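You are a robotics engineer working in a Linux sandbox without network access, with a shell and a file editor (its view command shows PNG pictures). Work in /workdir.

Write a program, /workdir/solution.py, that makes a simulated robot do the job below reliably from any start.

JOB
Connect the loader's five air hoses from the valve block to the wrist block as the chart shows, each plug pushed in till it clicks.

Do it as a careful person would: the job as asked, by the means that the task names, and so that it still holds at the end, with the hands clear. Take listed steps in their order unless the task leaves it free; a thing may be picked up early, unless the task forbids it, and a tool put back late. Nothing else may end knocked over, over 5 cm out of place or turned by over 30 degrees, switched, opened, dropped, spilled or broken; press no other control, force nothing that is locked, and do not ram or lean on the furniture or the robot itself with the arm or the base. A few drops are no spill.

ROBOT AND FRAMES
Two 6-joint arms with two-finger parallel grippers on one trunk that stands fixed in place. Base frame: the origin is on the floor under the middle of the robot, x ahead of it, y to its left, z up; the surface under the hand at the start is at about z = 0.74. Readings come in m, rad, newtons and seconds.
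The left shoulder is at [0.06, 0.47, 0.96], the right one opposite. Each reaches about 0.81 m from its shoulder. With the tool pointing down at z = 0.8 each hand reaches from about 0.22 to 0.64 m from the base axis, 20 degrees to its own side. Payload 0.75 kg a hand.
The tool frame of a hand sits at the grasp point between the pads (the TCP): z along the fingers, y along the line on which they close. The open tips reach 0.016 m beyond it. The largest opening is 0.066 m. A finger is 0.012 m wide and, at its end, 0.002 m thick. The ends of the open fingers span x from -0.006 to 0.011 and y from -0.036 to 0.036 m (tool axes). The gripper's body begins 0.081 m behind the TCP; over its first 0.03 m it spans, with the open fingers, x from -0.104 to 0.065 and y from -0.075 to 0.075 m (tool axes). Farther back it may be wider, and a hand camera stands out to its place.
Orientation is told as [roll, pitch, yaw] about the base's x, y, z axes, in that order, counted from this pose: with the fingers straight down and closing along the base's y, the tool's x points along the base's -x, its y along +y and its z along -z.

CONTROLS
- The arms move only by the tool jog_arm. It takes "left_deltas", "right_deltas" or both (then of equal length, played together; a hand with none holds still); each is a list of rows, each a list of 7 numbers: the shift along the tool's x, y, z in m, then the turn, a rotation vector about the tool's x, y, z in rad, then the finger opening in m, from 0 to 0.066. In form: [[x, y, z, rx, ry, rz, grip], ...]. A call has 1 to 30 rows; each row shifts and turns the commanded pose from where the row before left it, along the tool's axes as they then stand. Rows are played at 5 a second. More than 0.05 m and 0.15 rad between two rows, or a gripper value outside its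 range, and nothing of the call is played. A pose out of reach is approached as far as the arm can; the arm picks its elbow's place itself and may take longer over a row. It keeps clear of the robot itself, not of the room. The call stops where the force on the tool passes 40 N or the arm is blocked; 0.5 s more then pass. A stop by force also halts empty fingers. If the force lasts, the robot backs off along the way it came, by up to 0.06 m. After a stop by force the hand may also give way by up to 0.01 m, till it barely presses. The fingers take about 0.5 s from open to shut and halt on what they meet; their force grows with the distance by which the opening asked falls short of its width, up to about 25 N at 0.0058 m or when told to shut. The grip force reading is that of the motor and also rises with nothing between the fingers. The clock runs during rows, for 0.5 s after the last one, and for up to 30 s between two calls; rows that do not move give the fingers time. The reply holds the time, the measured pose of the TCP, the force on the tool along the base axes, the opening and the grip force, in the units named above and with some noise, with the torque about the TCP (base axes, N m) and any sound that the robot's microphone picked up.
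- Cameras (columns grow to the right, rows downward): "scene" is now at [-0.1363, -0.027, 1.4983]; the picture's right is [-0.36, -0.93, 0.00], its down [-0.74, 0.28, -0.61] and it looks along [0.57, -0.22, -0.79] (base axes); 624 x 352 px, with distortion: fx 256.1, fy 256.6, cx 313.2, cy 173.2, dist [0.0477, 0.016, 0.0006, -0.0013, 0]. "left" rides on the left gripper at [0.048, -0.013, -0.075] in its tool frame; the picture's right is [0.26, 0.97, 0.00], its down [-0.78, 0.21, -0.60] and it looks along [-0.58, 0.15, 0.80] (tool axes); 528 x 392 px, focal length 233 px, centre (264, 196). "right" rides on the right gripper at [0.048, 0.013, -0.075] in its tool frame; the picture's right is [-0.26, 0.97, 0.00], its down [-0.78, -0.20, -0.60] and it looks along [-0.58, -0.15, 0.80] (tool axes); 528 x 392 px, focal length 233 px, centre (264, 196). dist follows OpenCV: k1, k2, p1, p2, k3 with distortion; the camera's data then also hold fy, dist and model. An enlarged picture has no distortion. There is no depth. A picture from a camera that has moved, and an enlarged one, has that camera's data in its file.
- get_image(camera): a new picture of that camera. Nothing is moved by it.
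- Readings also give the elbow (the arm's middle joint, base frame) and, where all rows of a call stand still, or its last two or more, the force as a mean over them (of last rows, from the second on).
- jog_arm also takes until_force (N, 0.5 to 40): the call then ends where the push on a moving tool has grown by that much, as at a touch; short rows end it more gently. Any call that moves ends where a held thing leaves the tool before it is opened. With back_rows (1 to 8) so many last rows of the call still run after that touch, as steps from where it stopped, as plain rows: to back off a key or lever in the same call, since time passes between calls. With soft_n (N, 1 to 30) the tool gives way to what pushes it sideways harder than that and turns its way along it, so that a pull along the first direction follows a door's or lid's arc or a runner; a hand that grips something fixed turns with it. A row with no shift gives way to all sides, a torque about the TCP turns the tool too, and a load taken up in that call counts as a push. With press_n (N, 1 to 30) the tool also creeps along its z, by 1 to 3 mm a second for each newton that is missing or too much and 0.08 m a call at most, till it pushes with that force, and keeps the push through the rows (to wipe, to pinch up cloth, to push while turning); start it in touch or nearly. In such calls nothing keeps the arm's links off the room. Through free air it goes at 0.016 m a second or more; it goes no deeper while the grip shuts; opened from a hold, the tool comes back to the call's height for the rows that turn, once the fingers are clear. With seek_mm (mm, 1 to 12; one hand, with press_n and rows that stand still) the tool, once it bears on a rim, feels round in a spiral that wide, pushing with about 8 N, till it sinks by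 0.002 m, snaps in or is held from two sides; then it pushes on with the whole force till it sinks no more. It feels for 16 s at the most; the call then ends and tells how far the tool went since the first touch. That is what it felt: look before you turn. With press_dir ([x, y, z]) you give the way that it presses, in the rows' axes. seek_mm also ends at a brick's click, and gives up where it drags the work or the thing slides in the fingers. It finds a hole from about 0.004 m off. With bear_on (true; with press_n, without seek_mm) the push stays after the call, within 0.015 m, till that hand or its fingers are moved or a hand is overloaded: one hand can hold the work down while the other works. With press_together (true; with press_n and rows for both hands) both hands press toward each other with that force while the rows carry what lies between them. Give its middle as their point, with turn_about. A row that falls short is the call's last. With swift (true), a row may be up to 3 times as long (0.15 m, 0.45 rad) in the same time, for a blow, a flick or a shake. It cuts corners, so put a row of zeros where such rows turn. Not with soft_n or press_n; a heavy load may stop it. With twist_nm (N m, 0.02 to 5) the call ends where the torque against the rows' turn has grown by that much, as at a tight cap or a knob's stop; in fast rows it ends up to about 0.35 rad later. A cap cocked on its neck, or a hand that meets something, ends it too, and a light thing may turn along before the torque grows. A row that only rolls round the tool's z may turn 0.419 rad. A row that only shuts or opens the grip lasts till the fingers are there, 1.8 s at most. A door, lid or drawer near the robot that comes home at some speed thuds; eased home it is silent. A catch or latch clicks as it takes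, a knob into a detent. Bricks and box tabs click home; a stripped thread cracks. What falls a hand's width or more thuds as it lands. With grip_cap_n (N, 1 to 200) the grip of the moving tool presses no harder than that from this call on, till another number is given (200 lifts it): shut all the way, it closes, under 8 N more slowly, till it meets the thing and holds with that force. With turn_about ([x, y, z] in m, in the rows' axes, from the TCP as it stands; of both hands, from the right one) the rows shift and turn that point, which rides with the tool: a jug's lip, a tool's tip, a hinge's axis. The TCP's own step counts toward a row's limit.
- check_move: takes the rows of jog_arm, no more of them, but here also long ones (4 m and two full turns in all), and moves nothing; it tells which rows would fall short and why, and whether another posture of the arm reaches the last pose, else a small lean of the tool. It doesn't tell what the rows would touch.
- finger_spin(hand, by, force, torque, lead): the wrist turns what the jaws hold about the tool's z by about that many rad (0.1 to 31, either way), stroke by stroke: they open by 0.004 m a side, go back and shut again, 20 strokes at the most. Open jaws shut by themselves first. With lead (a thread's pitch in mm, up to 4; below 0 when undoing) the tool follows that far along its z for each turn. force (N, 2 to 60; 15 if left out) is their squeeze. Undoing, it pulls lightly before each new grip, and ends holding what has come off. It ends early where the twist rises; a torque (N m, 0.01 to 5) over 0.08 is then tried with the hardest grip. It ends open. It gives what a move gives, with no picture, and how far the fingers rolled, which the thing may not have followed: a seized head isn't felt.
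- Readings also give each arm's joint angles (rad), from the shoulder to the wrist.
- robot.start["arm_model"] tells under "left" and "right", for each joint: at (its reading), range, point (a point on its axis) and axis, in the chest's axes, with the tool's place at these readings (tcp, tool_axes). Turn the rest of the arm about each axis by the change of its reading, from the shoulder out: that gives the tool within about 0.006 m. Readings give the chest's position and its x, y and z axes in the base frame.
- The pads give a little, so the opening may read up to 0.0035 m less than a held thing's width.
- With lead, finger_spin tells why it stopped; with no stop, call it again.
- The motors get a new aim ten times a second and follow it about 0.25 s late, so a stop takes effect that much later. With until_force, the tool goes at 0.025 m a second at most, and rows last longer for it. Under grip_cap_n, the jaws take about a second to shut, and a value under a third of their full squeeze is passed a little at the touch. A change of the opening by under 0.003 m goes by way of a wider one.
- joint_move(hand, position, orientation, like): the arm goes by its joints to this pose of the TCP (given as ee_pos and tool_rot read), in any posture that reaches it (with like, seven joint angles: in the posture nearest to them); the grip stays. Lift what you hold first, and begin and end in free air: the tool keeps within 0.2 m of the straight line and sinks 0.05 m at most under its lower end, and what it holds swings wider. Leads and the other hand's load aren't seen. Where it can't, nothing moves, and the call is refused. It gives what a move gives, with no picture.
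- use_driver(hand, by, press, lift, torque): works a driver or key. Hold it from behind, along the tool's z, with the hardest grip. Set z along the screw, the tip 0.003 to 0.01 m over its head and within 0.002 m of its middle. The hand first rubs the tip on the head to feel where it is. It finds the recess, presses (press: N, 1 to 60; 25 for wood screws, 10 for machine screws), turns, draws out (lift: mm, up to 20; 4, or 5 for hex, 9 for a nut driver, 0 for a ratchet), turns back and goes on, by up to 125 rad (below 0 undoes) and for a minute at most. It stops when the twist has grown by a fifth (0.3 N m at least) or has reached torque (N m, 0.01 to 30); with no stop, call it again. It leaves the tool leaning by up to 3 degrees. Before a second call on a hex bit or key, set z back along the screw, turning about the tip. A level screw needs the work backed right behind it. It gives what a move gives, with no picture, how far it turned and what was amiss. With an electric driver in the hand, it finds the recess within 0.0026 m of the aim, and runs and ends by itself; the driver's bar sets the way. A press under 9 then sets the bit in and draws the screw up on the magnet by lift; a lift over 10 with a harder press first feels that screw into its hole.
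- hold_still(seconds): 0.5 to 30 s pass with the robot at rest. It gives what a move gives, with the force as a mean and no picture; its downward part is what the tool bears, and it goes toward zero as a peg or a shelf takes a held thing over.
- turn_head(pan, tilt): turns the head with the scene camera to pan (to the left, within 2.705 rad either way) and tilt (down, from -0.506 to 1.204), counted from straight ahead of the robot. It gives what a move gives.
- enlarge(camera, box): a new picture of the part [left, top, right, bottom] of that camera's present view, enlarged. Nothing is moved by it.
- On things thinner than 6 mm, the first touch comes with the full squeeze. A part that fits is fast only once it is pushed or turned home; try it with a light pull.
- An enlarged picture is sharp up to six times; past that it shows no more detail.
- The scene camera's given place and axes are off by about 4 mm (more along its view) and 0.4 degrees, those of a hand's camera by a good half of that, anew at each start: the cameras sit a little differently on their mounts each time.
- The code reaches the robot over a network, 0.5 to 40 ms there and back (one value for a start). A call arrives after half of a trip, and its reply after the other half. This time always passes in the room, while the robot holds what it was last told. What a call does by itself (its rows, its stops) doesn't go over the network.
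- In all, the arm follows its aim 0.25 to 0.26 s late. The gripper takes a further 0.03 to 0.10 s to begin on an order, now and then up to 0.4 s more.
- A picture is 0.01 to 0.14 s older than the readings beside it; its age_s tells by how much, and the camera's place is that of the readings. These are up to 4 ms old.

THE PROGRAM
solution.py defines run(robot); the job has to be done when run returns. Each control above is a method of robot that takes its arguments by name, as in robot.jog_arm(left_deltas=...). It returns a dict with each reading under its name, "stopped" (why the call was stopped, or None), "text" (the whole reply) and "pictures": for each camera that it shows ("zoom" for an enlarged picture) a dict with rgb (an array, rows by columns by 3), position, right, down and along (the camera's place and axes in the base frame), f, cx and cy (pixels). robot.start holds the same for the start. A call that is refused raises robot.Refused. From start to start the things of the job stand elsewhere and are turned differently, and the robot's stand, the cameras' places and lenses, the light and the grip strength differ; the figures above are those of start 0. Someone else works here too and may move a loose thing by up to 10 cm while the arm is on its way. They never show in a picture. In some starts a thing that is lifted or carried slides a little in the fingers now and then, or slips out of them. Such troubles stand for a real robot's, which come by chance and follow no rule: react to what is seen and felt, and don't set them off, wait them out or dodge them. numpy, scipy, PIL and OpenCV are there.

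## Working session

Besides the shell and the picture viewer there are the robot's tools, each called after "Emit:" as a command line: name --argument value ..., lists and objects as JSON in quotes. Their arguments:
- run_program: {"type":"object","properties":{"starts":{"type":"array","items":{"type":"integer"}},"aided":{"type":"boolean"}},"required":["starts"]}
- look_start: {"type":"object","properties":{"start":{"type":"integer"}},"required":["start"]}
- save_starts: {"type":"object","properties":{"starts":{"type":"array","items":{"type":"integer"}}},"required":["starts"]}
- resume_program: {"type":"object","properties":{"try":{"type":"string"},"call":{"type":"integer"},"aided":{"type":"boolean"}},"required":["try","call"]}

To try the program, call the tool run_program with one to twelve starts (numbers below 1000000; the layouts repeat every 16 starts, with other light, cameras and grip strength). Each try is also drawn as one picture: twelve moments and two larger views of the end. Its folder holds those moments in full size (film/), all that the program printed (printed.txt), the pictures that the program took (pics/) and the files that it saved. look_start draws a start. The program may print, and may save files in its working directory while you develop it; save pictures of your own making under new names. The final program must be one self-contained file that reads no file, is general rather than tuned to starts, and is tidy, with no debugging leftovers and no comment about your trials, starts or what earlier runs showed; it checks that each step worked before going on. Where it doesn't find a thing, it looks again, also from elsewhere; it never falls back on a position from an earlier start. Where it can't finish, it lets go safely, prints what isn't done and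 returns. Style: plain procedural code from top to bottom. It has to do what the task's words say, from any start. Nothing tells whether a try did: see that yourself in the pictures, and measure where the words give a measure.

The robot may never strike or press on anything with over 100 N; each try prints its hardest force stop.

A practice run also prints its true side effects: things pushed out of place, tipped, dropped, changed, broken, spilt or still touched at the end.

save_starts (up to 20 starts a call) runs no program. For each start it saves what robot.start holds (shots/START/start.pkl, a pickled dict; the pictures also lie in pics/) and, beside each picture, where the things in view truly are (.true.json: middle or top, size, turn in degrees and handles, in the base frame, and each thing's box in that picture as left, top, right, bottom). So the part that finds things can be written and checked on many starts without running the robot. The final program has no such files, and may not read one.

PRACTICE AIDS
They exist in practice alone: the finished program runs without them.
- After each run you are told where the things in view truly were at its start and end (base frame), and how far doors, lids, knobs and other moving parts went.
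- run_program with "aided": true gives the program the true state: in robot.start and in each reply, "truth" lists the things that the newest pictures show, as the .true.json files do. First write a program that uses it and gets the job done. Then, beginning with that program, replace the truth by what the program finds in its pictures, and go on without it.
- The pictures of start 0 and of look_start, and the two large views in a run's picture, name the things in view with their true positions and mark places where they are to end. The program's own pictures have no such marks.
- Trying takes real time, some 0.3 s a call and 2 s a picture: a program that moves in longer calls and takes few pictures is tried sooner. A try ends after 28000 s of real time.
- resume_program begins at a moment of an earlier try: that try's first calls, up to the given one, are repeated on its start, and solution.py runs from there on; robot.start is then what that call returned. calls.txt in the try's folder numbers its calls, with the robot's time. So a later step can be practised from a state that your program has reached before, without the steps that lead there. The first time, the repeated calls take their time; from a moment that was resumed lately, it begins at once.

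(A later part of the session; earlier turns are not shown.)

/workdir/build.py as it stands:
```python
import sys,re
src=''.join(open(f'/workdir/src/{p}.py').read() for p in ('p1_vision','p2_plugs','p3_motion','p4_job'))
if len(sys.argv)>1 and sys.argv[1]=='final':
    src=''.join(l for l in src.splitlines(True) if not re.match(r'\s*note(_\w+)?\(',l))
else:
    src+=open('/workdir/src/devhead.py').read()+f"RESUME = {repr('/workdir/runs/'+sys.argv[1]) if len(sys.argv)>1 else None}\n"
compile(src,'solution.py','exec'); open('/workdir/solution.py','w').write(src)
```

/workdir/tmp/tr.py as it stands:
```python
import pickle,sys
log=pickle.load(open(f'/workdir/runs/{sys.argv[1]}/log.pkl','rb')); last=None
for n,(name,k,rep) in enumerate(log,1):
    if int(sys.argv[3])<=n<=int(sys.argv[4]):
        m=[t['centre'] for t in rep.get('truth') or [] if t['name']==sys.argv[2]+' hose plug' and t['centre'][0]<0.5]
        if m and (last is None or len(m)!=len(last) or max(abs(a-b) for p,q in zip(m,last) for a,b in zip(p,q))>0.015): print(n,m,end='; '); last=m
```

```bash
cd /workdir; sed -n 331,652p src/p4_job.py
```

```text
        goal = open_place(cell, end[0], spots[k], plug, anchor)
        if goal is None:
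            continue
        options = []
        for index, hand in enumerate(hands):
            for heading in (headings[k], headings[k] + np.pi):
                poses = [hose_pose(hand, place, heading) for place in (spots[k], goal)]
                if min(clearance(cell, *pose) for pose in poses) > 0.005:
                    options.append((max(strain(hand, *pose) for pose in poses) + 0.5 * (index != end[1]), index, heading))
        for cost, index, heading in sorted(options):
            if cost < np.inf and all(can_grasp(hands[index], *hose_pose(hands[index], place, heading))
                                     for place in (spots[k], goal)):
                return hands[index], spots[k], heading, goal - spots[k]
    return None


def pull_hose(hand, colour, spot, heading, travel):
    """Pinch a hose at a spot and carry it over the others, so lightly that it slides if it snags."""
    hand['grip'] = HALF_OPEN
    for pose in approach(*hose_pose(hand, spot, heading))[:2]:
        move(hand, *pose, 0.04)
    for height in (0.025, 0.02):
        spots, headings, gaps = find_hose(close_maps(hand, spot)[1], colour)
        distances = np.linalg.norm(spots - spot, axis=1) + (gaps < 0.009)
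        if distances.min(initial=1) > 0.025:
            return
        k = (distances - 0.5 * np.minimum(gaps, 0.02)).argmin()
        note('hose seen', (spots[k] - spot) * 1e3, np.degrees(headings[k] - heading), gaps[k])
        spot, heading = spots[k], heading + (headings[k] - heading + np.pi / 2) % np.pi - np.pi / 2
        position, frame = hose_pose(hand, spot, heading)
        move(hand, position - height * frame[:, 2], frame, 0.01)
    hand['grip'] = opening = float(np.clip(2 * gaps[k] - 0.012, 0.016, HALF_OPEN))
    shift(hand, -touch_down(hand, position, frame) * frame[:, 2])
    for height in (0, 0.003, 0.015, 0.027):
        if height:
            set_grip(hand, opening, grip_cap_n=200)
            glide(hand, position + height * UP, frame, UP)
        set_grip(hand, 0, grip_cap_n=4)
        note('pinched', reading(hand, 'opening'), reading(hand, 'grip_force'))
        if 0.001 < reading(hand, 'opening') < 0.008:
            for way in (0.055 * UP, travel + 0.055 * UP, travel + 0.015 * UP):
                move(hand, position + way, frame, 0.008)
                note('pulled', reading(hand, 'opening'), reading(hand, 'grip_force'), reading(hand, 'force'))
            break
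    let_go(hand, opening, grip_cap_n=200)


# ---------------------------------------------------------------- plugging it in

def nose_pose(hand, tip, axis, roll):
    """The tool's pose that puts the held plug's nose at a point, along an axis."""
    centre, held_axis = hand['held']
    frame = frame_along(axis, roll) @ (TOOL_DOWN @ frame_along(held_axis * [-1, 1, -1])).T
    return tip - frame @ (centre + NOSE_TIP * held_axis), frame


def nose_offset(hand, block, mouth):
    """The held plug's nose from a port's mouth, in the block's frame."""
    position, frame = tool_pose(hand)
    return block['frame'].T @ (position + frame @ (hand['held'][0] + NOSE_TIP * hand['held'][1]) - mouth)


def sight(hand, block, mouth):
    """Measure the plug and the port's ring in one picture, and take their offset up into the hand's error."""
    view = held_view(hand)
    if not holds_plug(hand) or not measure_hold(hand, view):
        return False
    ring = fit_ring(view, block, mouth)
    if ring is not None:
        hand['error'][:3] += mouth - ring
    note('sight', None if ring is None else (mouth - ring) * 1e3, 'nose', nose_offset(hand, block, mouth) * 1e3)
    return True


def yielding(hand, force):
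    """How far the command must lie beyond the tool (travel, turn) for the soft joints to put this force on the plug."""
    jacobian = arm_pose(hand, reading(hand, 'joint angles')[JOINTS])[2]
    wrench = np.r_[force, np.cross(tool_pose(hand)[1] @ hand['held'][0], force)]
    return np.split(jacobian @ (jacobian.T @ wrench / JOINT_STIFFNESS), 2)


def push_home(hand, block, mouth, roll, lead):
    """Push the entered plug along its axis, harder step by step, till it clicks and sits; then ease off.

    The push is given up if the plug hasn't gone in by lead under a light one, is cocked, or slides in the fingers.
    """
    ahead, force, limit = block['frame'][:, 0], 0, HARDEST_PUSH
    entered, *aside = nose_offset(hand, block, mouth)
    line, before, depth = mouth + block['frame'][:, 1:] @ np.clip(aside, -0.001, 0.001), entered - 0.0015, entered
    while force < limit:
        now, turned = tool_pose(hand)
        position, frame = nose_pose(hand, line + depth * ahead, ahead, roll)
        travel, turn = yielding(hand, 2 * ahead)
        if not shift(hand, travel + (depth - before) * ahead + 0.5 * (position - now),
                     turn + 0.3 * rotation_vector(frame @ turned.T), 0.004, rest=1):
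            return
        force, before = force + 2, depth
        depth, *aside = nose_offset(hand, block, mouth)
        note('  push', force, nose_offset(hand, block, mouth) * 1e3, reading(hand, 'force'), reading(hand, 'opening'), hand['reply'].get('heard'))
        if hand['clicked']:
            limit = min(limit, force + 2, 16)
        stuck = (force == 8 and depth < entered + lead) or (force >= 10 and np.hypot(*aside) > 0.0045)
        if stuck or depth > HOME_DEPTH + 0.006 or reading(hand, 'force') @ ahead < -32:
            break
    shift(hand, *yielding(hand, -force * ahead), 0.005)
    note('  eased', nose_offset(hand, block, mouth) * 1e3, reading(hand, 'force'))


def holds_well(hand, cell, end, roll):
    """Whether the plug sits deep enough in the fingers, and so that they stay clear of the block when it is home."""
    ahead = cell['blocks'][end[1]]['frame'][:, 0]
    room = clearance(cell, *nose_pose(hand, mouth_of(cell, end) + HOME_DEPTH * ahead, ahead, roll))
    note('well', room * 1e3, hand['held'][0][2] * 1e3, np.array(hand['depths']) * 1e3)
    return room > 0.002 and hand['held'][0][2] < max(0.021, min(hand['depths'][:-1], default=0) + 0.005)


def plug_in(hand, cell, end):
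    """Carry the held plug to an end's port and push it in till it clicks; False if it didn't."""
    block, mouth = cell['blocks'][end[1]], mouth_of(cell, end)
    ahead = block['frame'][:, 0]
    cost, roll = plan_insertion(hand, cell, end, np.arcsin(hand['held'][1][2]))
    note('insert', end, 'roll', np.degrees(roll), cost)
    if cost == np.inf or not holds_well(hand, cell, end, roll):
        return False
    above, frame = nose_pose(hand, mouth - 0.035 * ahead + 0.07 * UP, ahead, roll)
    start = tool_pose(hand)[0]
    shift(hand, np.r_[0.2 * (above - start)[:2], above[2] - start[2]], step=0.02)
    if holds_plug(hand):
        move(hand, above, frame, 0.025)
    if not holds_plug(hand):
        return False
    update_error(hand, cell['blocks'])
    for higher in (0, 0, 0.0015, -0.0015):
        aim = mouth + higher * UP
        move(hand, *nose_pose(hand, aim - 0.036 * ahead, ahead, roll), 0.015)
        hand['clicked'] = False
        for depth in (-0.03, -0.023, -0.017, -0.012, -0.008, -0.005, -0.002, 0.001, 0.004, 0.006):
            glide(hand, *nose_pose(hand, aim + depth * ahead, ahead, roll), ahead)
            note('  glide', depth, nose_offset(hand, block, mouth) * 1e3, reading(hand, 'force'), hand['reply'].get('heard'))
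            if depth in (-0.03, -0.012) and not (sight(hand, block, mouth) and holds_well(hand, cell, end, roll)):
                return False
        for _ in range(2):
            depth, *aside = nose_offset(hand, block, mouth)
            if depth > 0.002 and np.hypot(*aside) > 0.002:
                glide(hand, *nose_pose(hand, mouth + (depth - 0.001) * ahead, ahead, roll), ahead)
                note('  straighten', depth, np.array(aside) * 1e3, nose_offset(hand, block, mouth) * 1e3, reading(hand, 'force'))
        if nose_offset(hand, block, mouth)[0] > 0.002:
            push_home(hand, block, mouth, roll, 0.0015)
        if hand['clicked']:
            return True
        shift(hand, -0.025 * ahead, step=0.004)
    return False


def lay_down(hand, cell, plug, end):
    """Set the held plug on a free part of the table: near where it lay or, for the other hand, toward its port."""
    shift(hand, UP * max(0, 0.86 - tool_pose(hand)[0][2]), step=0.02)
    target = mouth_of(cell, end)
    axes = [rotation(UP * heading * (1 - 2 * end[1]))[:, 0] for heading in np.radians((80, 45, 10))]
    if plan_insertion(hand, cell, end, PITCHES[0])[0] < np.inf:
        target, axes = plug['centre'], [plug['frame'][:, 0]] + axes
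    goals = places_around(target, 0.3)
    score = (room_at(cell, end[0], goals) - 0.1 * np.linalg.norm(goals - target, axis=1)
             - np.maximum(np.linalg.norm(goals - mouth_of(cell, other_end(end)), axis=1) - 0.85 * HOSE_LENGTH, 0))
    poses = (nose_pose(hand, goal + NOSE_TIP * axis, axis, 0) for goal in goals[np.argsort(-score)] for axis in axes)
    position, frame = next((pose for pose in poses if strain(hand, *pose) < 0.5 and clearance(cell, *pose) > 0.01),
                           tool_pose(hand))
    note('lay', position)
    for pose in approach(position, frame)[:2]:
        move(hand, *pose, 0.025)
    touch_down(hand, position, frame)


def press_again(hand, cell, end, out):
    """Take hold of a plug that stands out of its port and push it home."""
    block, mouth, pitch = cell['blocks'][end[1]], mouth_of(cell, end), PITCHES[0]
    ahead, roll = block['frame'][:, 0], plan_insertion(hand, cell, end, pitch)[1]
    centre = mouth - (HEX_HALF + out) * ahead
    hand['held'] = USUAL_HOLD + [0, hand['middle'] or 0, 0], np.array([-np.cos(pitch), 0, np.sin(pitch)])
    hand['grip'], hand['clicked'] = 0.032, False
    position, frame = nose_pose(hand, centre + NOSE_TIP * ahead, ahead, roll)
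    for pose in approach(position, frame)[:2]:
        move(hand, *pose, 0.04)
    update_error(hand, cell['blocks'])
    move(hand, position - 0.025 * frame[:, 2], frame, 0.01)
    score, seen, _ = fit_plug(hand_view(hand, centre, 0.5), [(centre, ahead)])
    note('again', end, score, (seen - centre) * 1e3)
    if score > 0.45:
        hand['error'][:3] += centre - seen
    for height in (0.016, 0.008, 0.003, 0):
        glide(hand, position - height * frame[:, 2], frame, frame[:, 2])
    set_grip(hand, 0)
    if holds_plug(hand) and sight(hand, block, mouth):
        push_home(hand, block, mouth, roll, -np.inf)
    let_go(hand)


# ---------------------------------------------------------------- the job

def choose_job(hands, cell, plugs, misses):
    """The free plug to take next, with its end and plan; None if there is none.

    Of a hose's two plugs, one near the table's edge goes first, as the hose pushes the other one a little.
    """
    ranks = covering_risks(cell, plugs) if plugs else {}
    for end, plug in plugs.items():
        ranks[end] += 0.3 * misses[end] - 0.5 * plug['centre'][0] - 0.05 * (other_end(end) in cell['seated'])
        if other_end(end) in plugs:
            ranks[end] += 0.1 * ramp(plugs[other_end(end)]['centre'][0], NEAR_EDGE + 0.01, NEAR_EDGE - 0.03)
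    note('plugs', *[f"\n     {e} {plugs[e]['centre'][:2]} {np.degrees(np.arctan2(*plugs[e]['frame'][1::-1, 0])):.0f} rank {ranks[e]:.2f}" for e in sorted(ranks, key=ranks.get)])
    for end in sorted(ranks, key=ranks.get):
        plan = misses[end] < MOST_MISSES and plan_job(hands, cell, plugs[end], end)
        if plan:
            return plugs[end], end, plan
    return None


def search_near_edge(hands, cell, found):
    """The plugs that the head found, and those that the hands find where it can't see, by their ends."""
    for aside in (0.03, 0.13):
        for side, hand in enumerate(hands):
            missing = ENDS - cell['seated'] - assign_ends(cell, found).keys()
            if any(end[1] == side or aside > 0.1 for end in missing):
                found = found + [plug for plug in plugs_from_hand(hand, cell, aside)
                                 if not any(same_plug(plug, other) for other in found)]
                park(hand)
    return assign_ends(cell, found)


def free_a_plug(hands, cell, plugs, pulls):
    """Draw one of the remaining plugs into the open by its hose; False if there is no way to."""
    for end in sorted(ENDS - cell['seated'], key=lambda end: (pulls[end], end)):
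        plan = plan_pull(hands, cell, plugs, end, pulls[end] % 3)
        pulls[end] += 1
        if plan:
            note('pull', end, plan[0]['name'], plan[1:])
            pull_hose(plan[0], end[0], *plan[1:])
            park(plan[0])
            return True
    return False


def connect_end(hand, cell, plug, end, pitch, roll, parting):
    """Take a plug to its port; False, with the plug on the table again, if it didn't click home."""
    seated = False
    try:
        seated = pick_up(hand, cell, plug, end, pitch, roll, parting) and plug_in(hand, cell, end)
    finally:
        if holds_plug(hand) and not seated:
            lay_down(hand, cell, plug, end)
        if hand['grip'] == 0:
            let_go(hand)
    return seated


def loose_plugs(robot, cell):
    """Note which ports are taken; gives how far each plug stands out that isn't where it was when it clicked."""
    outs = plugs_in_ports(robot, cell)
    cell['seated'] = set(outs)
    cell['home'] = {end: min(outs[end], 0.0015) if out is None else out for end, out in cell['home'].items() if end in outs}
    return {end: out for end, out in outs.items() if out > cell['home'].get(end, -np.inf) + 0.0009}


def connect_hoses(robot, hands, cell):
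    """Plug in one end after another, looking anew before each, till the head's camera finds them all home."""
    misses, pulls, presses, idle = Counter(), Counter(), Counter(), 0
    for _ in range(MOST_ROUNDS):
        note_state(hands, cell)
        loose = {end: out for end, out in loose_plugs(robot, cell).items() if presses[end] < 3}
        if loose:
            end = min(loose)
            hand = min(hands, key=lambda hand: plan_insertion(hand, cell, end, PITCHES[0]))
            press_again(hand, cell, end, loose[end])
            presses[end] += 1
            cell['home'][end] = None if hand['clicked'] else cell['home'].get(end, 0) + 0.0003
            park(hand)
            continue
        if cell['seated'] == ENDS or idle == MOST_IDLE_ROUNDS:
            return
        found = plugs_from_head(robot, cell)
        plugs = assign_ends(cell, found)
        job = choose_job(hands, cell, plugs, misses)
        if not job or other_end(job[1]) not in cell['seated'] | plugs.keys():
            plugs = search_near_edge(hands, cell, found)
            job = choose_job(hands, cell, plugs, misses)
        if job:
            plug, end, (hand, pitch, roll) = job
            misses[end] += 1
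            if connect_end(hand, cell, plug, end, pitch, roll, parting=misses[end] != 2):
                cell['home'][end] = None
                misses.clear()
            note('== after', end, 'seated' if end in cell['home'] else 'FAILED', hand['reply']['time'])
            park(hand)
        else:
            idle += not free_a_plug(hands, cell, plugs, pulls)
            misses.clear()


def run(robot):
    hands = [new_hand(robot, name) for name in HANDS]
    for hand in hands:
        park(hand)
    cell = survey(robot)
    if cell is None:
        print('No hose is connected: the blocks or the chart were not found.')
        return
    for hand, block in zip(hands, cell['blocks']):
        known = calibrate(hand, block, cell['blocks'])
        park(hand)
        if not known:
            print(f"No hose is connected: the {hand['name']} hand's camera didn't find its block.")
            return
    try:
        connect_hoses(robot, hands, cell)
    except robot.Refused as refusal:
        print(f'Stopped early, as the robot refused a call: {refusal}')
        for hand in hands:
            let_go(hand)
            park(hand)
    loose = loose_plugs(robot, cell)
    for colour, side in sorted(ENDS - cell['seated'] | loose.keys()):
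        print(f'Not done: the {colour} hose is not plugged into the {BLOCK_NAMES[side]} block.')
```

```bash
cd /workdir; ls runs | tail -12; grep -n "ports\|again\|STOP\|HEARD\|== after" runs/031_start29/notes.txt | cut -c1-170 | tail -70
```

```text
027_start30
028_start30
029_start30
030_start30
031_start26
031_start28
031_start29
031_start31
031_start34
031_start37
031_start40
031_start46
11:[18] ports 
61:[56] HEARD snap
65:[60] == after ('red', 0) seated 64.4
66:[64] ports r0 0.0
116:[103] HEARD snap
120:[107] == after ('yellow', 0) seated 114.8
121:[111] ports r0 0.0 y0 0.4
176:[156] HEARD snap
180:[160] == after ('red', 1) seated 173.1
181:[164] ports r0 -0.2 y0 0.4 r1 0.8
228:[202] HEARD snap
232:[206] == after ('yellow', 1) seated 220.9
233:[210] ports r0 -0.2 y0 0.4 r1 0.8 y1 0.6
280:[249] HEARD snap
284:[253] == after ('white', 1) seated 270.2
285:[257] ports r0 -0.2 y0 0.4 r1 0.8 y1 0.4 w1 1.6
333:[298] HEARD snap
337:[302] == after ('white', 0) seated 324.4
338:[306] ports r0 0.0 y0 0.4 w0 0.2 r1 0.8 y1 0.4 w1 1.4
381:[343] HEARD snap
385:[347] == after ('blue', 1) seated 370.5
386:[351] ports r0 0.0 y0 0.2 w0 0.0 b1 0.6 r1 0.8 y1 0.4 w1 1.4
433:[393] HEARD snap
437:[397] == after ('blue', 0) seated 418.3
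438:[401] ports b0 0.2 r0 0.0 y0 0.2 w0 0.0 b1 0.6 r1 0.8 y1 0.4 w1 1.2
505:[467] HEARD snap
509:[471] == after ('green', 0) seated 476.9
510:[475] ports b0 0.2 r0 0.0 y0 0.4 g0 -1.8 w0 0.0 b1 0.6 r1 0.8 y1 0.4 w1 1.2
534:[500] == after ('green', 1) FAILED 490.6
535:[504] ports b0 0.2 r0 0.0 y0 0.2 g0 -1.8 w0 0.2 b1 0.4 r1 0.8 y1 0.4 w1 1.2
577:[550] ports b0 0.2 r0 0.0 y0 0.2 g0 -0.2 w0 0.2 b1 0.4 r1 0.8 y1 0.4 w1 1.2
580:[555] again ('green', 0) 0.5316 [0.633 0.501 0.105]
594:[572] STOP left stopped in row 4 (left hand): the arm was blocked; the commanded pose is now the measured one []
595:[578] ports b0 0.2 r0 -0.2 y0 0.4 g0 -0.2 w0 0.0 b1 0.4 r1 0.8 y1 0.4 w1 1.2
598:[583] again ('green', 0) 0.5485 [ 1.534  0.816 -0.724]
612:[600] STOP left stopped in row 4 (left hand): the arm was blocked; the commanded pose is now the measured one []
613:[606] ports b0 0.2 r0 -0.2 y0 0.2 g0 -0.4 w0 0.0 b1 0.4 r1 0.8 y1 0.4 w1 1.2
671:[659] HEARD snap
674:[662] == after ('green', 1) seated 646.5
675:[666] ports b0 0.2 r0 -0.2 y0 0.2 g0 -0.2 w0 0.0 b1 0.4 r1 0.8 y1 0.4 g1 0.2 w1 1.2
678:[671] again ('green', 0) 0.543 [ 2.291  0.339 -1.833]
692:[688] STOP left stopped in row 4 (left hand): the arm was blocked; the commanded pose is now the measured one []
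693:[694] ports b0 0.2 r0 0.0 y0 0.4 g0 -0.2 w0 0.0 b1 0.4 r1 0.8 y1 0.4 g1 0.4 w1 1.2
694:[696] ports b0 0.2 r0 0.0 y0 0.4 g0 -0.2 w0 0.2 b1 0.4 r1 0.8 y1 0.4 g1 0.4 w1 1.2
```

```bash
cd /workdir; python3 tmp/f.py runs/031_* | cut -c1-220; cat tmp/n.sh; cat tmp/o.sh
```

```text
031_start26
  [72] (yellow, 0) left p20 r-24 close [0.51] part [] grip [] z [] sc 0.00 base  room  push 0  
  [132] (yellow, 0) left p20 r-24 close [0.54] part [] grip [] z [] sc 0.00 base  room  push 0  
  [189] (yellow, 0) left p20 r-24 close [0.51] part [] grip [] z [] sc 0.00 base  room  push 0  
  [257] (yellow, 0) left p20 r-24 close [0.52] part [] grip [] z [] sc 0.00 base  room  push 0  
031_start28
  [39] (yellow, 0) left p20 r-8 close [0.56, 0.56] part [] grip [0.016] z [14] sc 0.60 base 14 room 8.29 push 0  
  [249] again ('yellow', 0) 0.5532 [
031_start29
  [500] (green, 1) right p20 r-16 close [0.49] part [] grip [] z [] sc 0.00 base  room  push 0  
  [528] pull ('green', 1) right (arr
  [555] again ('green', 0) 0.5316 [0
  [572] STOP left stopped in row 4 (left hand): the arm was blocked
  [583] again ('green', 0) 0.5485 [ 
  [600] STOP left stopped in row 4 (left hand): the arm was blocked
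  [671] again ('green', 0) 0.543 [ 2
  [688] STOP left stopped in row 4 (left hand): the arm was blocked
031_start31
  [366] (blue, 1) right p26 r0 close [0.58, 0.56] part [] grip [0.0163] z [16] sc 0.65 base 15 room 9.83 push 0  
  [472] (green, 1) right p20 r-24 close [0.50, 0.55] part [] grip [0.0142] z [22] sc 0.55 base 15 room 12.9 push 0  lay
  [508] STOP left stopped in row 4 (left hand): the held thing left the tool
  [510] (green, 0) left p26 r16 close [0.50, 0.62] part [] grip [0.0141] z [14] sc 0.55 base 11 room 8.74 push 0 thud 
031_start34
  [452] (green, 1) right p14 r-32 close [0.50, 0.50] part [] grip [0.014] z [24] sc 0.52 base 16 room 12.4 push 0  lay
  [481] (green, 0) right p26 r8 close [0.54] part [] grip [] z [] sc 0.00 base  room  push 0  
  [505] (green, 1) right p26 r0 close [0.58, 0.57] part [] grip [0.016] z [17] sc 0.54 base 16 room 7.91 push 0  
  [560] (green, 0) right p26 r16 close [0.55, 0.60] part [] grip [0.0143] z [21, 22] sc 0.60 base 16 room 10.8 push 0  lay
031_start37
  [36] STOP left stopped in row 9 (left hand): the held thing left the tool
  [38] (yellow, 0) left p20 r-8 close [0.54, 0.57] part [] grip [0.0163] z [16] sc 0.59 base 16 room 10.4 push 0  
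  [107] (white, 1) right p26 r0 close [0.58, 0.60] part [] grip [0.0159] z [12, 11, 10, 8] sc 0.56 base 12 room -4.4 push 11  lay
  [569] (blue, 1) right p26 r0 close [] part [] grip [] z [] sc 0.00 base  room  push 0  
  [579] (blue, 1) right p26 r0 close [] part [] grip [] z [] sc 0.00 base  room  push 0  
  [589] (blue, 1) right p26 r0 close [] part [] grip [] z [] sc 0.00 base  room  push 0  
  [597] pull ('blue', 1) right (arra
031_start40
  [342] (blue, 1) right p26 r-24 close [0.47] part [] grip [] z [] sc 0.00 base  room  push 0  
031_start46
  [75] STOP right stopped in row 3 (right hand): the held thing left the tool
  [77] (yellow, 1) right p26 r8 close [0.56, 0.60] part [] grip [0.0] z [] sc 0.00 base  room  push 0  
#!/bin/bash
# notes of RUN from call A to call B
awk -v a=$2 -v b=$3 '{ if (match($0,/^\[[0-9]+\]/)) n=substr($0,2,RLENGTH-2)+0; if (n>=a && n<=b) print }' /workdir/runs/$1/notes.txt | sed 's/np.float32//g' | grep -v -E "${4:-locate}" | cut -c1-${5:-150}
#!/bin/bash
# overview of runs
for r in "$@"; do echo "=== $r"; grep -E "after|STOP|pull|again|pinch|HEARD [^s]|Trace|Error" /workdir/runs/$r/notes.txt | sed -e "s/== after //; s/[(',)]//g; s/ seated [0-9.]*/ ok/; s/the commanded.*//" | cut -c1-110 | tr '\n' ';' | fold -w 2000; echo; done
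```

```bash
cd /workdir; tmp/n.sh 031_start26 58 75 locate 260; echo; tmp/n.sh 031_start26 245 330 'locate|glide|push|touch|ring' 200 | head -70
```

```text
[58] HEARD snap
[58]   push 8 [10.892 -0.959 -0.378] [-15.1   4.7   2.6] 0.0141 snap
[59]   push 10 [11.675 -0.916 -0.573] [-23.5   9.    3.2] 0.0141 None
[60]   eased [11.663 -0.826 -0.533] [-11.2   6.9   6.9]
[62] == after ('red', 0) seated 66.8
[66] ports r0 0.8
[68] plugs 
     ('yellow', 0) [0.465 0.149] 72 rank -0.11 
     ('white', 0) [0.328 0.151] 88 rank -0.04 
     ('white', 1) [ 0.296 -0.307] -100 rank -0.01 
     ('blue', 1) [ 0.247 -0.31 ] -88 rank 0.00 
     ('red', 1) [ 0.414 -0.251] -76 rank 0.03 
     ('green', 0) [0.233 0.069] 100 rank 0.05 
     ('green', 1) [ 0.362 -0.372] -80 rank 0.17 
     ('blue', 0) [0.278 0.149] 88 rank 0.40 
     ('yellow', 1) [ 0.367 -0.301] -100 rank 1.47
[69] check left every row is in reach
[69] plan ('yellow', 0) left pitch 20.0 roll -24.0 cost 4.1557
[72] close 0.5142 [ 1.34  -3.991  0.138] [-0.66  -2.991  0.138] [ 0.222  0.975 -0.018] [(0.81906515)]
[72] rooms [ 0.     4.978  0.    24.186  0.    33.     1.047]
[72] == after ('yellow', 0) FAILED 76.6

[245]   eased [10.719  0.168 -0.125] [-9.6 -6.1  6.8]
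[247] == after ('blue', 1) seated 250.1
[251] ports r0 0.8 w0 0.2 b1 0.4 w1 0.8
[253] plugs 
     ('yellow', 0) [0.465 0.149] 72 rank -0.11 
     ('red', 1) [ 0.414 -0.251] -76 rank 0.03 
     ('green', 0) [0.232 0.068] 104 rank 0.05 
     ('green', 1) [ 0.362 -0.372] -80 rank 0.16 
     ('blue', 0) [0.274 0.17 ] 88 rank 0.40 
     ('yellow', 1) [ 0.367 -0.302] -100 rank 1.45
[254] check left every row is in reach
[254] plan ('yellow', 0) left pitch 20.0 roll -24.0 cost 4.1972
[257] close 0.5272 [ 3.837 -3.552 -1.273] [-0.163 -1.552 -1.273] [ 0.22   0.975 -0.009] [(0.8183257)]
[257] rooms [ 0.     4.978  0.    24.383  0.    33.197  1.047]
[257] == after ('yellow', 0) FAILED 259.7
[261] ports r0 0.8 w0 0.2 b1 0.4 w1 0.4
[263] plugs 
     ('red', 1) [ 0.414 -0.251] -76 rank 0.03 
     ('green', 0) [0.232 0.068] 104 rank 0.05 
     ('green', 1) [ 0.362 -0.372] -80 rank 0.16 
     ('yellow', 0) [0.465 0.149] 72 rank 0.19 
     ('blue', 0) [0.274 0.17 ] 88 rank 0.40 
     ('yellow', 1) [ 0.367 -0.301] -100 rank 1.43
[264] check right every row is in reach
[264] plan ('red', 1) right pitch 26.0 roll 0.0 cost 0.0
[267] close 0.5477 [-0.895 -0.688  0.505] [-0.895  4.312  0.505] [ 0.206 -0.977 -0.055] [(0.9505717)]
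[267] rooms [18.153 23.11  11.825 36.031  7.006 39.232  0.   ]
[268] check right every row is in reach
[268] plan ('red', 1) right pitch 26.0 roll 0.0 cost 0.0
[270] close 0.5816 [-0.54   0.914  1.599] [-1.54   6.914  2.104] [ 0.204 -0.977 -0.059] [(0.862708)]
[278] gripped 0.0161 28.2 [-2.172  0.196 12.139]
[280] hold 0.6064 [-3.548  1.197 13.38 ] [-0.874  0.007  0.487] 0.0161
[280] insert ('red', 1) roll 0.0 0.0026
[280] well 9.7812 13.3801 [13.529 15.945 13.38 ]
[283] error right [ 0.408 -1.005 -3.444] [ 1.023 -0.659 -0.952]
[286] hold 0.6119 [-3.234  0.234 13.107] [-0.879 -0.002  0.477] 0.0161
[286] sight [ 0.113 -0.708  0.994] nose [-31.248  -2.483   4.116]
[286] well 9.4536 13.1071 [13.529 15.945 13.38 ]
[290] hold 0.575 [-3.299 -0.077 12.994] [-0.882 -0.001  0.472] 0.0161
[290] sight [-0.036  0.428  0.284] nose [-11.718   0.229   0.615]
[290] well 9.4789 12.9941 [13.529 15.945 13.38 ]
[300] HEARD snap
[302]   eased [11.504  0.14  -0.461] [-16.4 -12.2   9.2]
[304] == after ('red', 1) seated 308.6
[308] ports r0 0.6 w0 0.4 b1 0.4 r1 1.0 w1 0.0
[310] plugs 
     ('yellow', 0) [0.465 0.147] 76 rank -0.23 
     ('green', 1) [ 0.362 -0.372] -80 rank -0.13 
     ('green', 0) [0.233 0.069] 100 rank -0.08 
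     ('blue', 0) [0.265 0.182] 112 rank 0.25 
     ('yellow', 1) [ 0.367 -0.301] -100 rank 1.60
[311] check right every row is in reach
[311] plan ('green', 1) right pitch 26.0 roll 0.0 cost 0.2275
[314] close 0.5053 [-0.823 -1.917 -1.606] [-0.823  2.083 -1.606] [ 0.135 -0.99  -0.027] [(0.94017756)]
[314] rooms [43.869 55.973 31.648 76.295 18.043 86.515  5.36 ]
[315] check right every row is in reach
[315] plan ('green', 1) right pitch 26.0 roll 0.0 cost 0.2275
[317] close 0.4792 [-0.051  1.675  1.355] [-1.051  2.675 -0.251] [ 0.141 -0.989 -0.038] [(0.8597887)]
[325] gripped 0.0163 28.1 [-2.648  2.964 13.082]
[327] hold 0.581 [-3.262  1.325 12.926] [-0.884  0.007  0.467] 0.016
[327] insert ('green', 1) roll -8.0 0.2646
[327] well 9.346 12.9257 [13.529 15.945 13.38  12.926]
[330] error right [ 1.85  -0.962 -1.976] [ 1.146 -0.745 -1.201]
```

```bash
cd /workdir; tmp/n.sh 031_start29 476 502 locate 230 | cut -c1-230; echo;  tmp/n.sh 031_start40 330 343 locate 230; echo; tmp/n.sh 031_start34 456 482 locate 230;  echo; tmp/n.sh 031_start29 555 573 locate 230
```

```text
[477] plugs
[480] plugs 
     ('green', 1) [ 0.192 -0.266] -112 rank -0.15
[481] check right right hand would fall short: row 3 (row 3: the arm would meet the robot's body; short by 0.024 m and 0.0 rad; no clear posture reaches the last pose from here; it does with the tool turned by [0.07, 0
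[482] check right right hand would fall short: row 3 (row 3: the arm would meet the robot's body; short by 0.033 m and 0.0 rad; no clear posture reaches the last pose from here; it does with the tool turned by [0.07, 0
[483] check right right hand would fall short: row 3 (row 3: the arm would meet the robot's body; short by 0.038 m and 0.0 rad; no clear posture reaches the last pose from here; it does with the tool turned by [0.087, 
[484] check right right hand would fall short: row 3 (row 3: the arm would meet the robot's body; short by 0.006 m and 0.0 rad; no clear posture reaches the last pose from here; it does with the tool turned by [0.052, 
[485] check right every row is in reach
[485] plan ('green', 1) right pitch 20.0 roll -16.0 cost 1.0272
[488] close 0.4957 [-4.775 -4.339 -1.295] [ 1.225  2.661 -1.295] [-0.405 -0.914 -0.025] [(0.95160383)]
[488] rooms [ 8.665  2.737 10.589  2.031 18.937  2.031 28.227]
[489] check right right hand would fall short: row 2, 3 (row 2: the arm would meet the robot's body; short by 0.008 m and 0.0 rad; no clear posture reaches the last pose from here)
[490] check right right hand would fall short: row 2, 3 (row 2: the arm would meet the robot's body; short by 0.02 m and 0.0 rad; no clear posture reaches the last pose from here)
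[491] check right right hand would fall short: row 2, 3 (row 2: the arm would meet the robot's body; short by 0.032 m and 0.0 rad; no clear posture reaches the last pose from here)
[492] check right right hand would fall short: row 3 (row 3: the arm would meet the robot's body; short by 0.031 m and 0.0 rad; no clear posture reaches the last pose from here)
[493] check right right hand would fall short: row 3 (row 3: the arm would meet the robot's body; short by 0.04 m and 0.0 rad; no clear posture reaches the last pose from here)
[494] check right right hand would fall short: row 3 (row 3: the arm would meet the robot's body; short by 0.047 m and 0.0 rad; no clear posture reaches the last pose from here)
[495] check right right hand would fall short: row 3 (row 3: the arm would meet the robot's body; short by 0.015 m and 0.0 rad; no clear posture reaches the last pose from here; it does with the tool turned by [0.087, 
[496] check right right hand would fall short: row 3 (row 3: the arm would meet the robot's body; short by 0.017 m and 0.0 rad; no clear posture reaches the last pose from here; it does with the tool turned by [0.122, 
[497] check right right hand would fall short: row 3 (row 3: the arm would meet the robot's body; short by 0.019 m and 0.0 rad; no clear posture reaches the last pose from here; it does with the tool turned by [0.14, 0
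[498] check right right hand would fall short: row 3 (row 3: the arm would meet the robot's body; short by 0.008 m and 0.0 rad; no clear posture reaches the last pose from here; it does with the tool turned by [0.035, 
[499] check right right hand would fall short: row 3 (row 3: the arm would meet the robot's body; short by 0.009 m and 0.0 rad; no clear posture reaches the last pose from here; it does with the tool turned by [0.052, 
[500] check right right hand would fall short: row 3 (row 3: the arm would meet the robot's body; short by 0.012 m and 0.0 rad; no clear posture reaches the last pose from here; it does with the tool turned by [0.122, 
[500] == after ('green', 1) FAILED 490.6

[330] check right right hand would fall short: row 2, 3 (row 2: the arm would meet the robot's body; short by 0.051 m and 0.0 rad; no clear posture reaches the last pose from here)
[331] check right right hand would fall short: row 2, 3 (row 2: the arm would meet the robot's body; short by 0.048 m and 0.0 rad; no clear posture reaches the last pose from here)
[332] check right right hand would fall short: row 2, 3 (row 2: the arm would meet the robot's body; short by 0.05 m and 0.0 rad; no clear posture reaches the last pose from here)
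[333] check right right hand would fall short: row 2, 3 (row 2: the arm would meet the robot's body; short by 0.047 m and 0.0 rad; no clear posture reaches the last pose from here)
[334] check right right hand would fall short: row 2, 3 (row 2: the arm would meet the robot's body; short by 0.049 m and 0.0 rad; no clear posture reaches the last pose from here)
[335] check right right hand would fall short: row 2, 3 (row 2: the arm would meet the robot's body; short by 0.046 m and 0.0 rad; no clear posture reaches the last pose from here)
[336] check right right hand would fall short: row 2, 3 (row 2: the arm would meet the robot's body; short by 0.044 m and 0.0 rad; no clear posture reaches the last pose from here)
[337] check right right hand would fall short: row 3 (row 3: the arm would meet the robot's body; short by 0.048 m and 0.0 rad; no clear posture reaches the last pose from here)
[338] check right right hand would fall short: row 3 (row 3: the arm would meet the robot's body; short by 0.047 m and 0.0 rad; no clear posture reaches the last pose from here)
[339] check right right hand would fall short: row 3 (row 3: the arm would meet the robot's body; short by 0.049 m and 0.0 rad; no clear posture reaches the last pose from here)
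[340] check right right hand would fall short: row 3 (row 3: the arm would meet the robot's body; short by 0.038 m and 0.0 rad; no clear posture reaches the last pose from here)
[341] check right right hand would fall short: row 3 (row 3: the arm would meet the robot's body; short by 0.037 m and 0.0 rad; no clear posture reaches the last pose from here)
[342] check right right hand would fall short: row 3 (row 3: the arm would meet the robot's body; short by 0.037 m and 0.0 rad; no clear posture reaches the last pose from here)
[342] == after ('blue', 1) FAILED 338.8

[456] ports b0 -0.2 r0 0.2 y0 0.2 w0 0.2 b1 0.8 r1 0.6 y1 0.2 w1 1.2
[458] plugs 
     ('green', 0) [0.227 0.103] 112 rank -0.11 
     ('green', 1) [ 0.298 -0.343] -92 rank 0.18
[459] check right right hand would fall short: row 3 (row 3: the arm would meet the robot's body; short by 0.011 m and 0.0 rad; no clear posture reaches the last pose from here; it does with the tool turned by [0.454, 
[460] check right right hand would fall short: row 3 (row 3: the arm would meet the robot's body; short by 0.027 m and 0.0 rad; no clear posture reaches the last pose from here)
[461] check right right hand would fall short: row 3 (row 3: the arm would meet the robot's body; short by 0.039 m and 0.0 rad; no clear posture reaches the last pose from here)
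[462] check right right hand would fall short: row 3 (row 3: the arm would meet the robot's body; short by 0.009 m and 0.0 rad; no clear posture reaches the last pose from here)
[463] check right every row is in reach
[463] plan ('green', 0) right pitch 26.0 roll 8.0 cost 0.9791
[466] close 0.5484 [ 3.015 -6.9   -9.276] [-1.985  3.1   -9.276] [-0.379  0.924  0.047] [(0.9422395)]
[466] rooms [100. 100. 100. 100. 100. 100. 100.]
[467] check right right hand would fall short: row 3 (row 3: the arm would meet the robot's body; short by 0.027 m and 0.0 rad; no clear posture reaches the last pose from here; it does with the tool turned by [0.087, 
[468] check right right hand would fall short: row 2, 3 (row 2: the arm would meet the robot's body; short by 0.009 m and 0.0 rad; no clear posture reaches the last pose from here; it does with the tool turned by [0.14
[469] check right right hand would fall short: row 3 (row 3: the arm would meet the robot's body; short by 0.037 m and 0.0 rad; no clear posture reaches the last pose from here)
[470] check right right hand would fall short: row 3 (row 3: the arm would meet the robot's body; short by 0.008 m and 0.0 rad; no clear posture reaches the last pose from here; it does with the tool turned by [0.454, 
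[471] check right right hand would fall short: row 2, 3 (row 2: the arm would meet the robot's body; short by 0.015 m and 0.0 rad; no clear posture reaches the last pose from here)
[472] check right right hand would fall short: row 2, 3 (row 2: the arm would meet the robot's body; short by 0.02 m and 0.0 rad; no clear posture reaches the last pose from here)
[473] check right right hand would fall short: row 2, 3 (row 2: the arm would meet the robot's body; short by 0.033 m and 0.0 rad; no clear posture reaches the last pose from here; it does with the tool turned by [0.10
[474] check right right hand would fall short: row 2, 3 (row 2: the arm would meet the robot's body; short by 0.035 m and 0.0 rad; no clear posture reaches the last pose from here; it does with the tool turned by [0.10
[475] check right right hand would fall short: row 3 (row 3: the arm would meet the robot's body; short by 0.049 m and 0.0 rad; no clear posture reaches the last pose from here)
[476] check right right hand would fall short: row 2, 3 (row 2: the arm would meet the robot's body; short by 0.038 m and 0.0 rad; no clear posture reaches the last pose from here)
[477] check right right hand would fall short: row 2, 3 (row 2: the arm would meet the robot's body; short by 0.052 m and 0.0 rad; no clear posture reaches the last pose from here)
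[478] check right right hand would fall short: row 2, 3 (row 2: the arm would meet the robot's body; short by 0.05 m and 0.0 rad; no clear posture reaches the last pose from here)
[479] check right right hand would fall short: row 2, 3 (row 2: the arm would meet the robot's body; short by 0.048 m and 0.0 rad; no clear posture reaches the last pose from here)
[480] check right right hand would fall short: row 2, 3 (row 2: the arm would meet the robot's body; short by 0.062 m and 0.0 rad; no clear posture reaches the last pose from here)
[481] check right right hand would fall short: row 2, 3 (row 2: the arm would meet the robot's body; short by 0.061 m and 0.0 rad; no clear posture reaches the last pose from here)
[481] == after ('green', 0) FAILED 461.7

[555] again ('green', 0) 0.5316 [0.633 0.501 0.105]
[561] hold 0.5856 [-2.67  -0.801 14.41 ] [-0.891 -0.013  0.453] 0.0147
[561] ring [ 0.212 -0.149] size 0.0166 arc 27 height 0.5619 rms 0.1745
[561] sight [ 1.607  0.277 -1.141] nose [13.396  0.279 -1.066]
[562]   push 2 [13.586 -0.572 -1.372] [-4.6  0.1  3.1] 0.0146 None
[563]   push 4 [13.755 -0.652 -1.276] [-7.   0.3  1.7] 0.0146 None
[564]   push 6 [13.678 -0.894 -1.742] [-7.3 -0.8  1. ] 0.0146 None
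[565]   push 8 [13.689 -0.893 -1.708] [-10.   -2.5   2.9] 0.0146 None
[566]   push 10 [13.689 -0.944 -1.798] [-10.7  -2.1   3.3] 0.0146 None
[567]   push 12 [13.694 -0.9   -1.794] [-10.5  -4.1   3.1] 0.0146 None
[568]   push 14 [13.694 -0.8   -1.794] [-15.1  -1.9   0.9] 0.0146 None
[569]   push 16 [13.816 -0.85  -1.915] [-15.5  -4.6  -0.4] 0.0146 None
[570]   push 18 [14.456 -0.609 -1.326] [-15.2  -6.8   1.4] 0.0146 None
[571]   push 20 [14.658 -0.598 -1.202] [-20.4  -1.5  -0.3] 0.0146 None
[572] STOP left stopped in row 4 (left hand): the arm was blocked; the commanded pose is now the measured one []
```

```bash
cd /workdir; tmp/n.sh 031_start37 556 640 'locate|glide|push|touch|ring' 170 | head -60; cat tmp/T.py | head -30; cat tmp/L.py; ls runs/031_start37/v05[6-9]*
```

```text
[557]   eased [11.76   0.632 -0.821] [-13.6  -4.    5.5]
[559] == after ('green', 1) seated 581.3
[563] ports b0 0.0 r0 0.4 y0 0.0 g0 0.2 w0 0.2 r1 1.0 y1 0.2 g1 0.2 w1 0.6
[565] plugs 
     ('blue', 1) [ 0.385 -0.122] -92 rank 0.16
[566] check right every row is in reach
[566] plan ('blue', 1) right pitch 26.0 roll 0.0 cost 0.0005
[569] == after ('blue', 1) FAILED 590.8
[573] ports b0 0.0 r0 0.4 y0 0.0 g0 0.2 w0 0.4 r1 1.0 y1 0.2 g1 0.2 w1 0.6
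[575] plugs 
     ('blue', 1) [ 0.385 -0.122] -92 rank 0.46
[576] check right every row is in reach
[576] plan ('blue', 1) right pitch 26.0 roll 0.0 cost 0.0005
[579] == after ('blue', 1) FAILED 600.9
[583] ports b0 0.0 r0 0.4 y0 0.0 g0 0.2 w0 0.4 r1 1.0 y1 0.2 g1 0.2 w1 0.6
[585] plugs 
     ('blue', 1) [ 0.385 -0.122] -92 rank 0.76
[586] check right every row is in reach
[586] plan ('blue', 1) right pitch 26.0 roll 0.0 cost 0.0005
[589] == after ('blue', 1) FAILED 611.0
[593] ports b0 0.0 r0 0.4 y0 0.0 g0 0.2 w0 0.4 r1 1.0 y1 0.2 g1 0.2 w1 0.6
[595] plugs 
     ('blue', 1) [ 0.385 -0.122] -92 rank 1.06
[595] plugs 
     ('blue', 1) [ 0.385 -0.122] -92 rank 1.06
[595] open place [0.361 0.004 0.748] [0.271 0.104 0.748] room 0.04 plug [ 0.385 -0.102  0.748] anchor [0.482 0.227 0.785]
[596] check right every row is in reach
[597] check right every row is in reach
[597] pull ('blue', 1) right (array([0.361, 0.004, 0.748]), np.float64(1.9896753472735358), array([-0.09,  0.1 ,  0.  ]))
[600] hose seen [0. 0. 0.] -6.0 0.0091
[602] hose seen [0. 0. 0.] 0.0 0.01
[611] pinched 0.0043 4.2
[612] pulled 0.0043 4.7 [ 1.8  0.7 -4.9]
[613] pulled 0.0043 4.0 [ -5.3 -13.5   0.2]
[614] pulled 0.0043 4.9 [-4.4 -8.7  2.2]
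[620] ports b0 0.0 r0 0.4 y0 0.0 g0 0.2 w0 0.2 r1 1.0 y1 0.2 g1 0.4 w1 0.6
[622] plugs 
     ('blue', 1) [ 0.311 -0.014] -60 rank 0.31
[623] check right every row is in reach
[623] plan ('blue', 1) right pitch 26.0 roll 8.0 cost 0.1571
[626] close 0.5384 [2.677 3.665 3.351] [-3.323  5.665  3.351] [ 0.49  -0.871 -0.014] [(0.9271031)]
[626] rooms [ 0.     0.     7.326  0.    21.166  0.    34.428]
[627] check right every row is in reach
[627] plan ('blue', 1) right pitch 26.0 roll 8.0 cost 0.1828
[627] part -0.012
[639]   draw [ 2.629 -0.028 -2.767] [1.  2.  0.5]
[640]   draw [ 5.185 -3.732 -4.48 ] [ 2.2 13.1  3.4]
# chosen table views of a run: python3 T.py RUN k1 k2 ... (indices into the list of rounds), or call numbers with c prefix
from L import *
run=sys.argv[1]; log=load(run); I=tables(run,log); print(I)
pick=[min(I,key=lambda i:abs(i-int(a))) for a in sys.argv[2:]]
mont([top(run,log,i,res=0.0011) for i in pick],'/workdir/tmp/a.png',2)
import sys,pickle,glob,time,numpy as np,cv2,types
sys.path.insert(0,'/workdir/tmp'); from mont import mont
np.set_printoptions(precision=3,suppress=True,linewidth=200)
N=[]
def note(*a): N.append(a)
def note_state(*a): pass
def note_stop(*a): pass
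exec(''.join(open(f'/workdir/src/{p}.py').read() for p in ('p1_vision','p2_plugs','p3_motion','p4_job')))
def load(run): return pickle.load(open(f'/workdir/runs/{run}/log.pkl','rb'))
def view(run,log,n): return {**log[n-1][2]['view'],'rgb':cv2.imread(f'/workdir/runs/{run}/v{n:04d}.png')[...,::-1].copy()}
def tables(run,log):
    import re
    N=[int(m) for m in re.findall(r'^\[(\d+)\] plugs',open(f'/workdir/runs/{run}/notes.txt').read(),re.M)]
    return sorted({n-1 for n in N if all(log[j][0]=='enlarge' and log[j][1]['camera']=='scene' for j in (n-1,n-2))})
def top(run,log,i,x=(0.17,0.57),y=(-0.52,0.36),res=0.0012):
    o=np.array([x[1],y[1],LYING_Z])
    im=np.max([rectify(view(run,log,j),o,np.array([0,-1.,0]),np.array([-1.,0,0]),int((y[1]-y[0])/res),int((x[1]-x[0])/res),res) for j in (i,i+1)],0)[...,::-1].astype(np.uint8).copy()
    cv2.putText(im,f'{run} {i}',(3,14),0,0.45,(255,0,255),1); return im
if __name__=='__main__':
    run=sys.argv[1]; log=load(run)
    if len(sys.argv)==2: mont([top(run,log,i,res=0.0014) for i in tables(run,log)],'/workdir/tmp/a.png',3)
    else: mont([f'/workdir/runs/{run}/v{int(n):04d}.png' for n in sys.argv[2:]],'/workdir/tmp/a.png',3)
runs/031_start37/v0562.png
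runs/031_start37/v0563.png
runs/031_start37/v0564.png
runs/031_start37/v0565.png
runs/031_start37/v0569.png
runs/031_start37/v0572.png
runs/031_start37/v0573.png
runs/031_start37/v0574.png
runs/031_start37/v0575.png
runs/031_start37/v0579.png
runs/031_start37/v0582.png
runs/031_start37/v0583.png
runs/031_start37/v0584.png
runs/031_start37/v0585.png
runs/031_start37/v0589.png
runs/031_start37/v0592.png
runs/031_start37/v0593.png
runs/031_start37/v0594.png
runs/031_start37/v0595.png
```

```bash
cd /workdir/tmp; python3 L.py 031_start37 565 569 626; python3 tr.py 031_start37 blue 560 630 2>&1 | tail -8
```

```text
560 [[0.383, -0.127, 0.751]]; 613 [[0.314, 0.0, 0.757]]; 614 [[0.314, -0.02, 0.749]]; 
```

View /workdir/tmp/a.png

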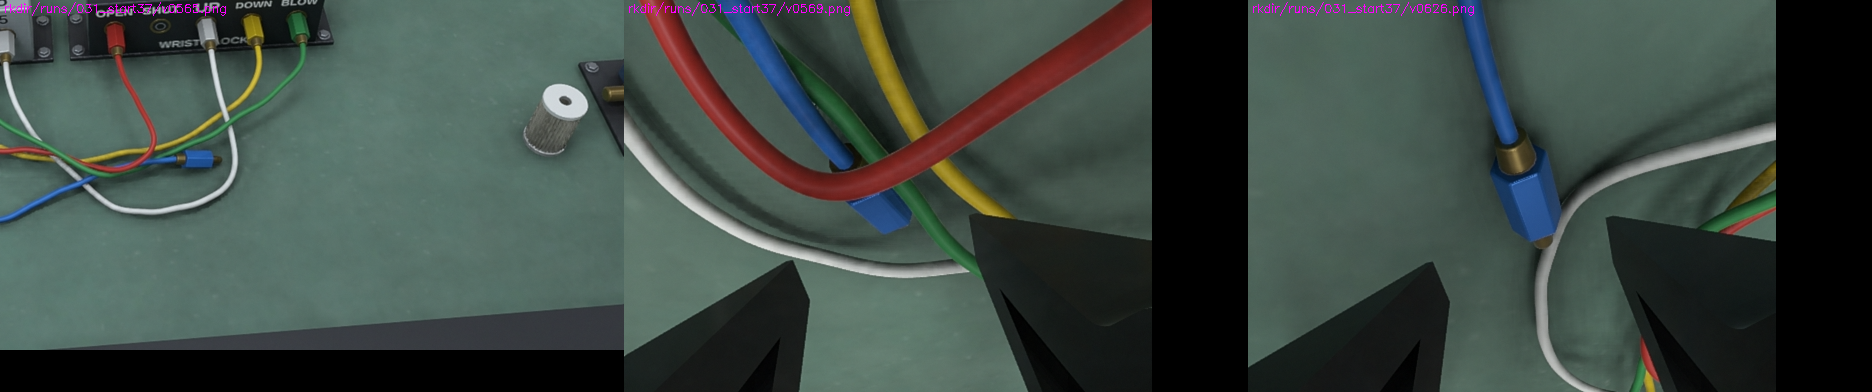

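```bash
cd /workdir; cat tmp/ed.py; python3 build.py final; python3 -m pyflakes solution.py 2>&1 | head; awk 'length>120 {print FILENAME": "FNR": "length}' solution.py; wc -l solution.py; grep -h "\] ports" runs/02[45]_*/notes.txt runs/031_*/notes.txt | tr ' ' '\n' | grep -E '^-?[0-9]+\.[0-9]$' | sort -n | uniq -c | tr '\n' ';'
```

```text
import re
P1,P2,P3,P4=['/workdir/src/%s.py'%p for p in ('p1_vision','p2_plugs','p3_motion','p4_job')]
def sub(path, old, new):
    s=open(path).read(); assert s.count(old)==1,(path,old,s.count(old)); open(path,'w').write(s.replace(old,new))
def fn(path,name,new):
    s=open(path).read(); m=re.search(r'^def '+name+r'\(.*?(?=\n\n\n|\n?\Z)',s,re.S|re.M); assert m,name
    open(path,'w').write(s[:m.start()]+new.strip('\n')+s[m.end():])
python3.13: No module named pyflakes
solution.py: 211: 121
solution.py: 518: 122
solution.py: 701: 121
solution.py: 813: 121
solution.py: 1081: 125
solution.py: 1093: 121
solution.py: 1122: 122
solution.py: 1359: 124
1419 solution.py
      3 -1.8;      1 -1.6;      3 -1.4;     39 -1.2;    112 -1.0;     49 -0.8;    109 -0.6;     92 -0.4;    309 -0.2;    482 0.0;    256 0.2;    292 0.4;    153 0.6;     88 0.8;     60 1.0;     48 1.2;     28 1.4;      7 1.6;      5 1.8;      2 2.0;
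```

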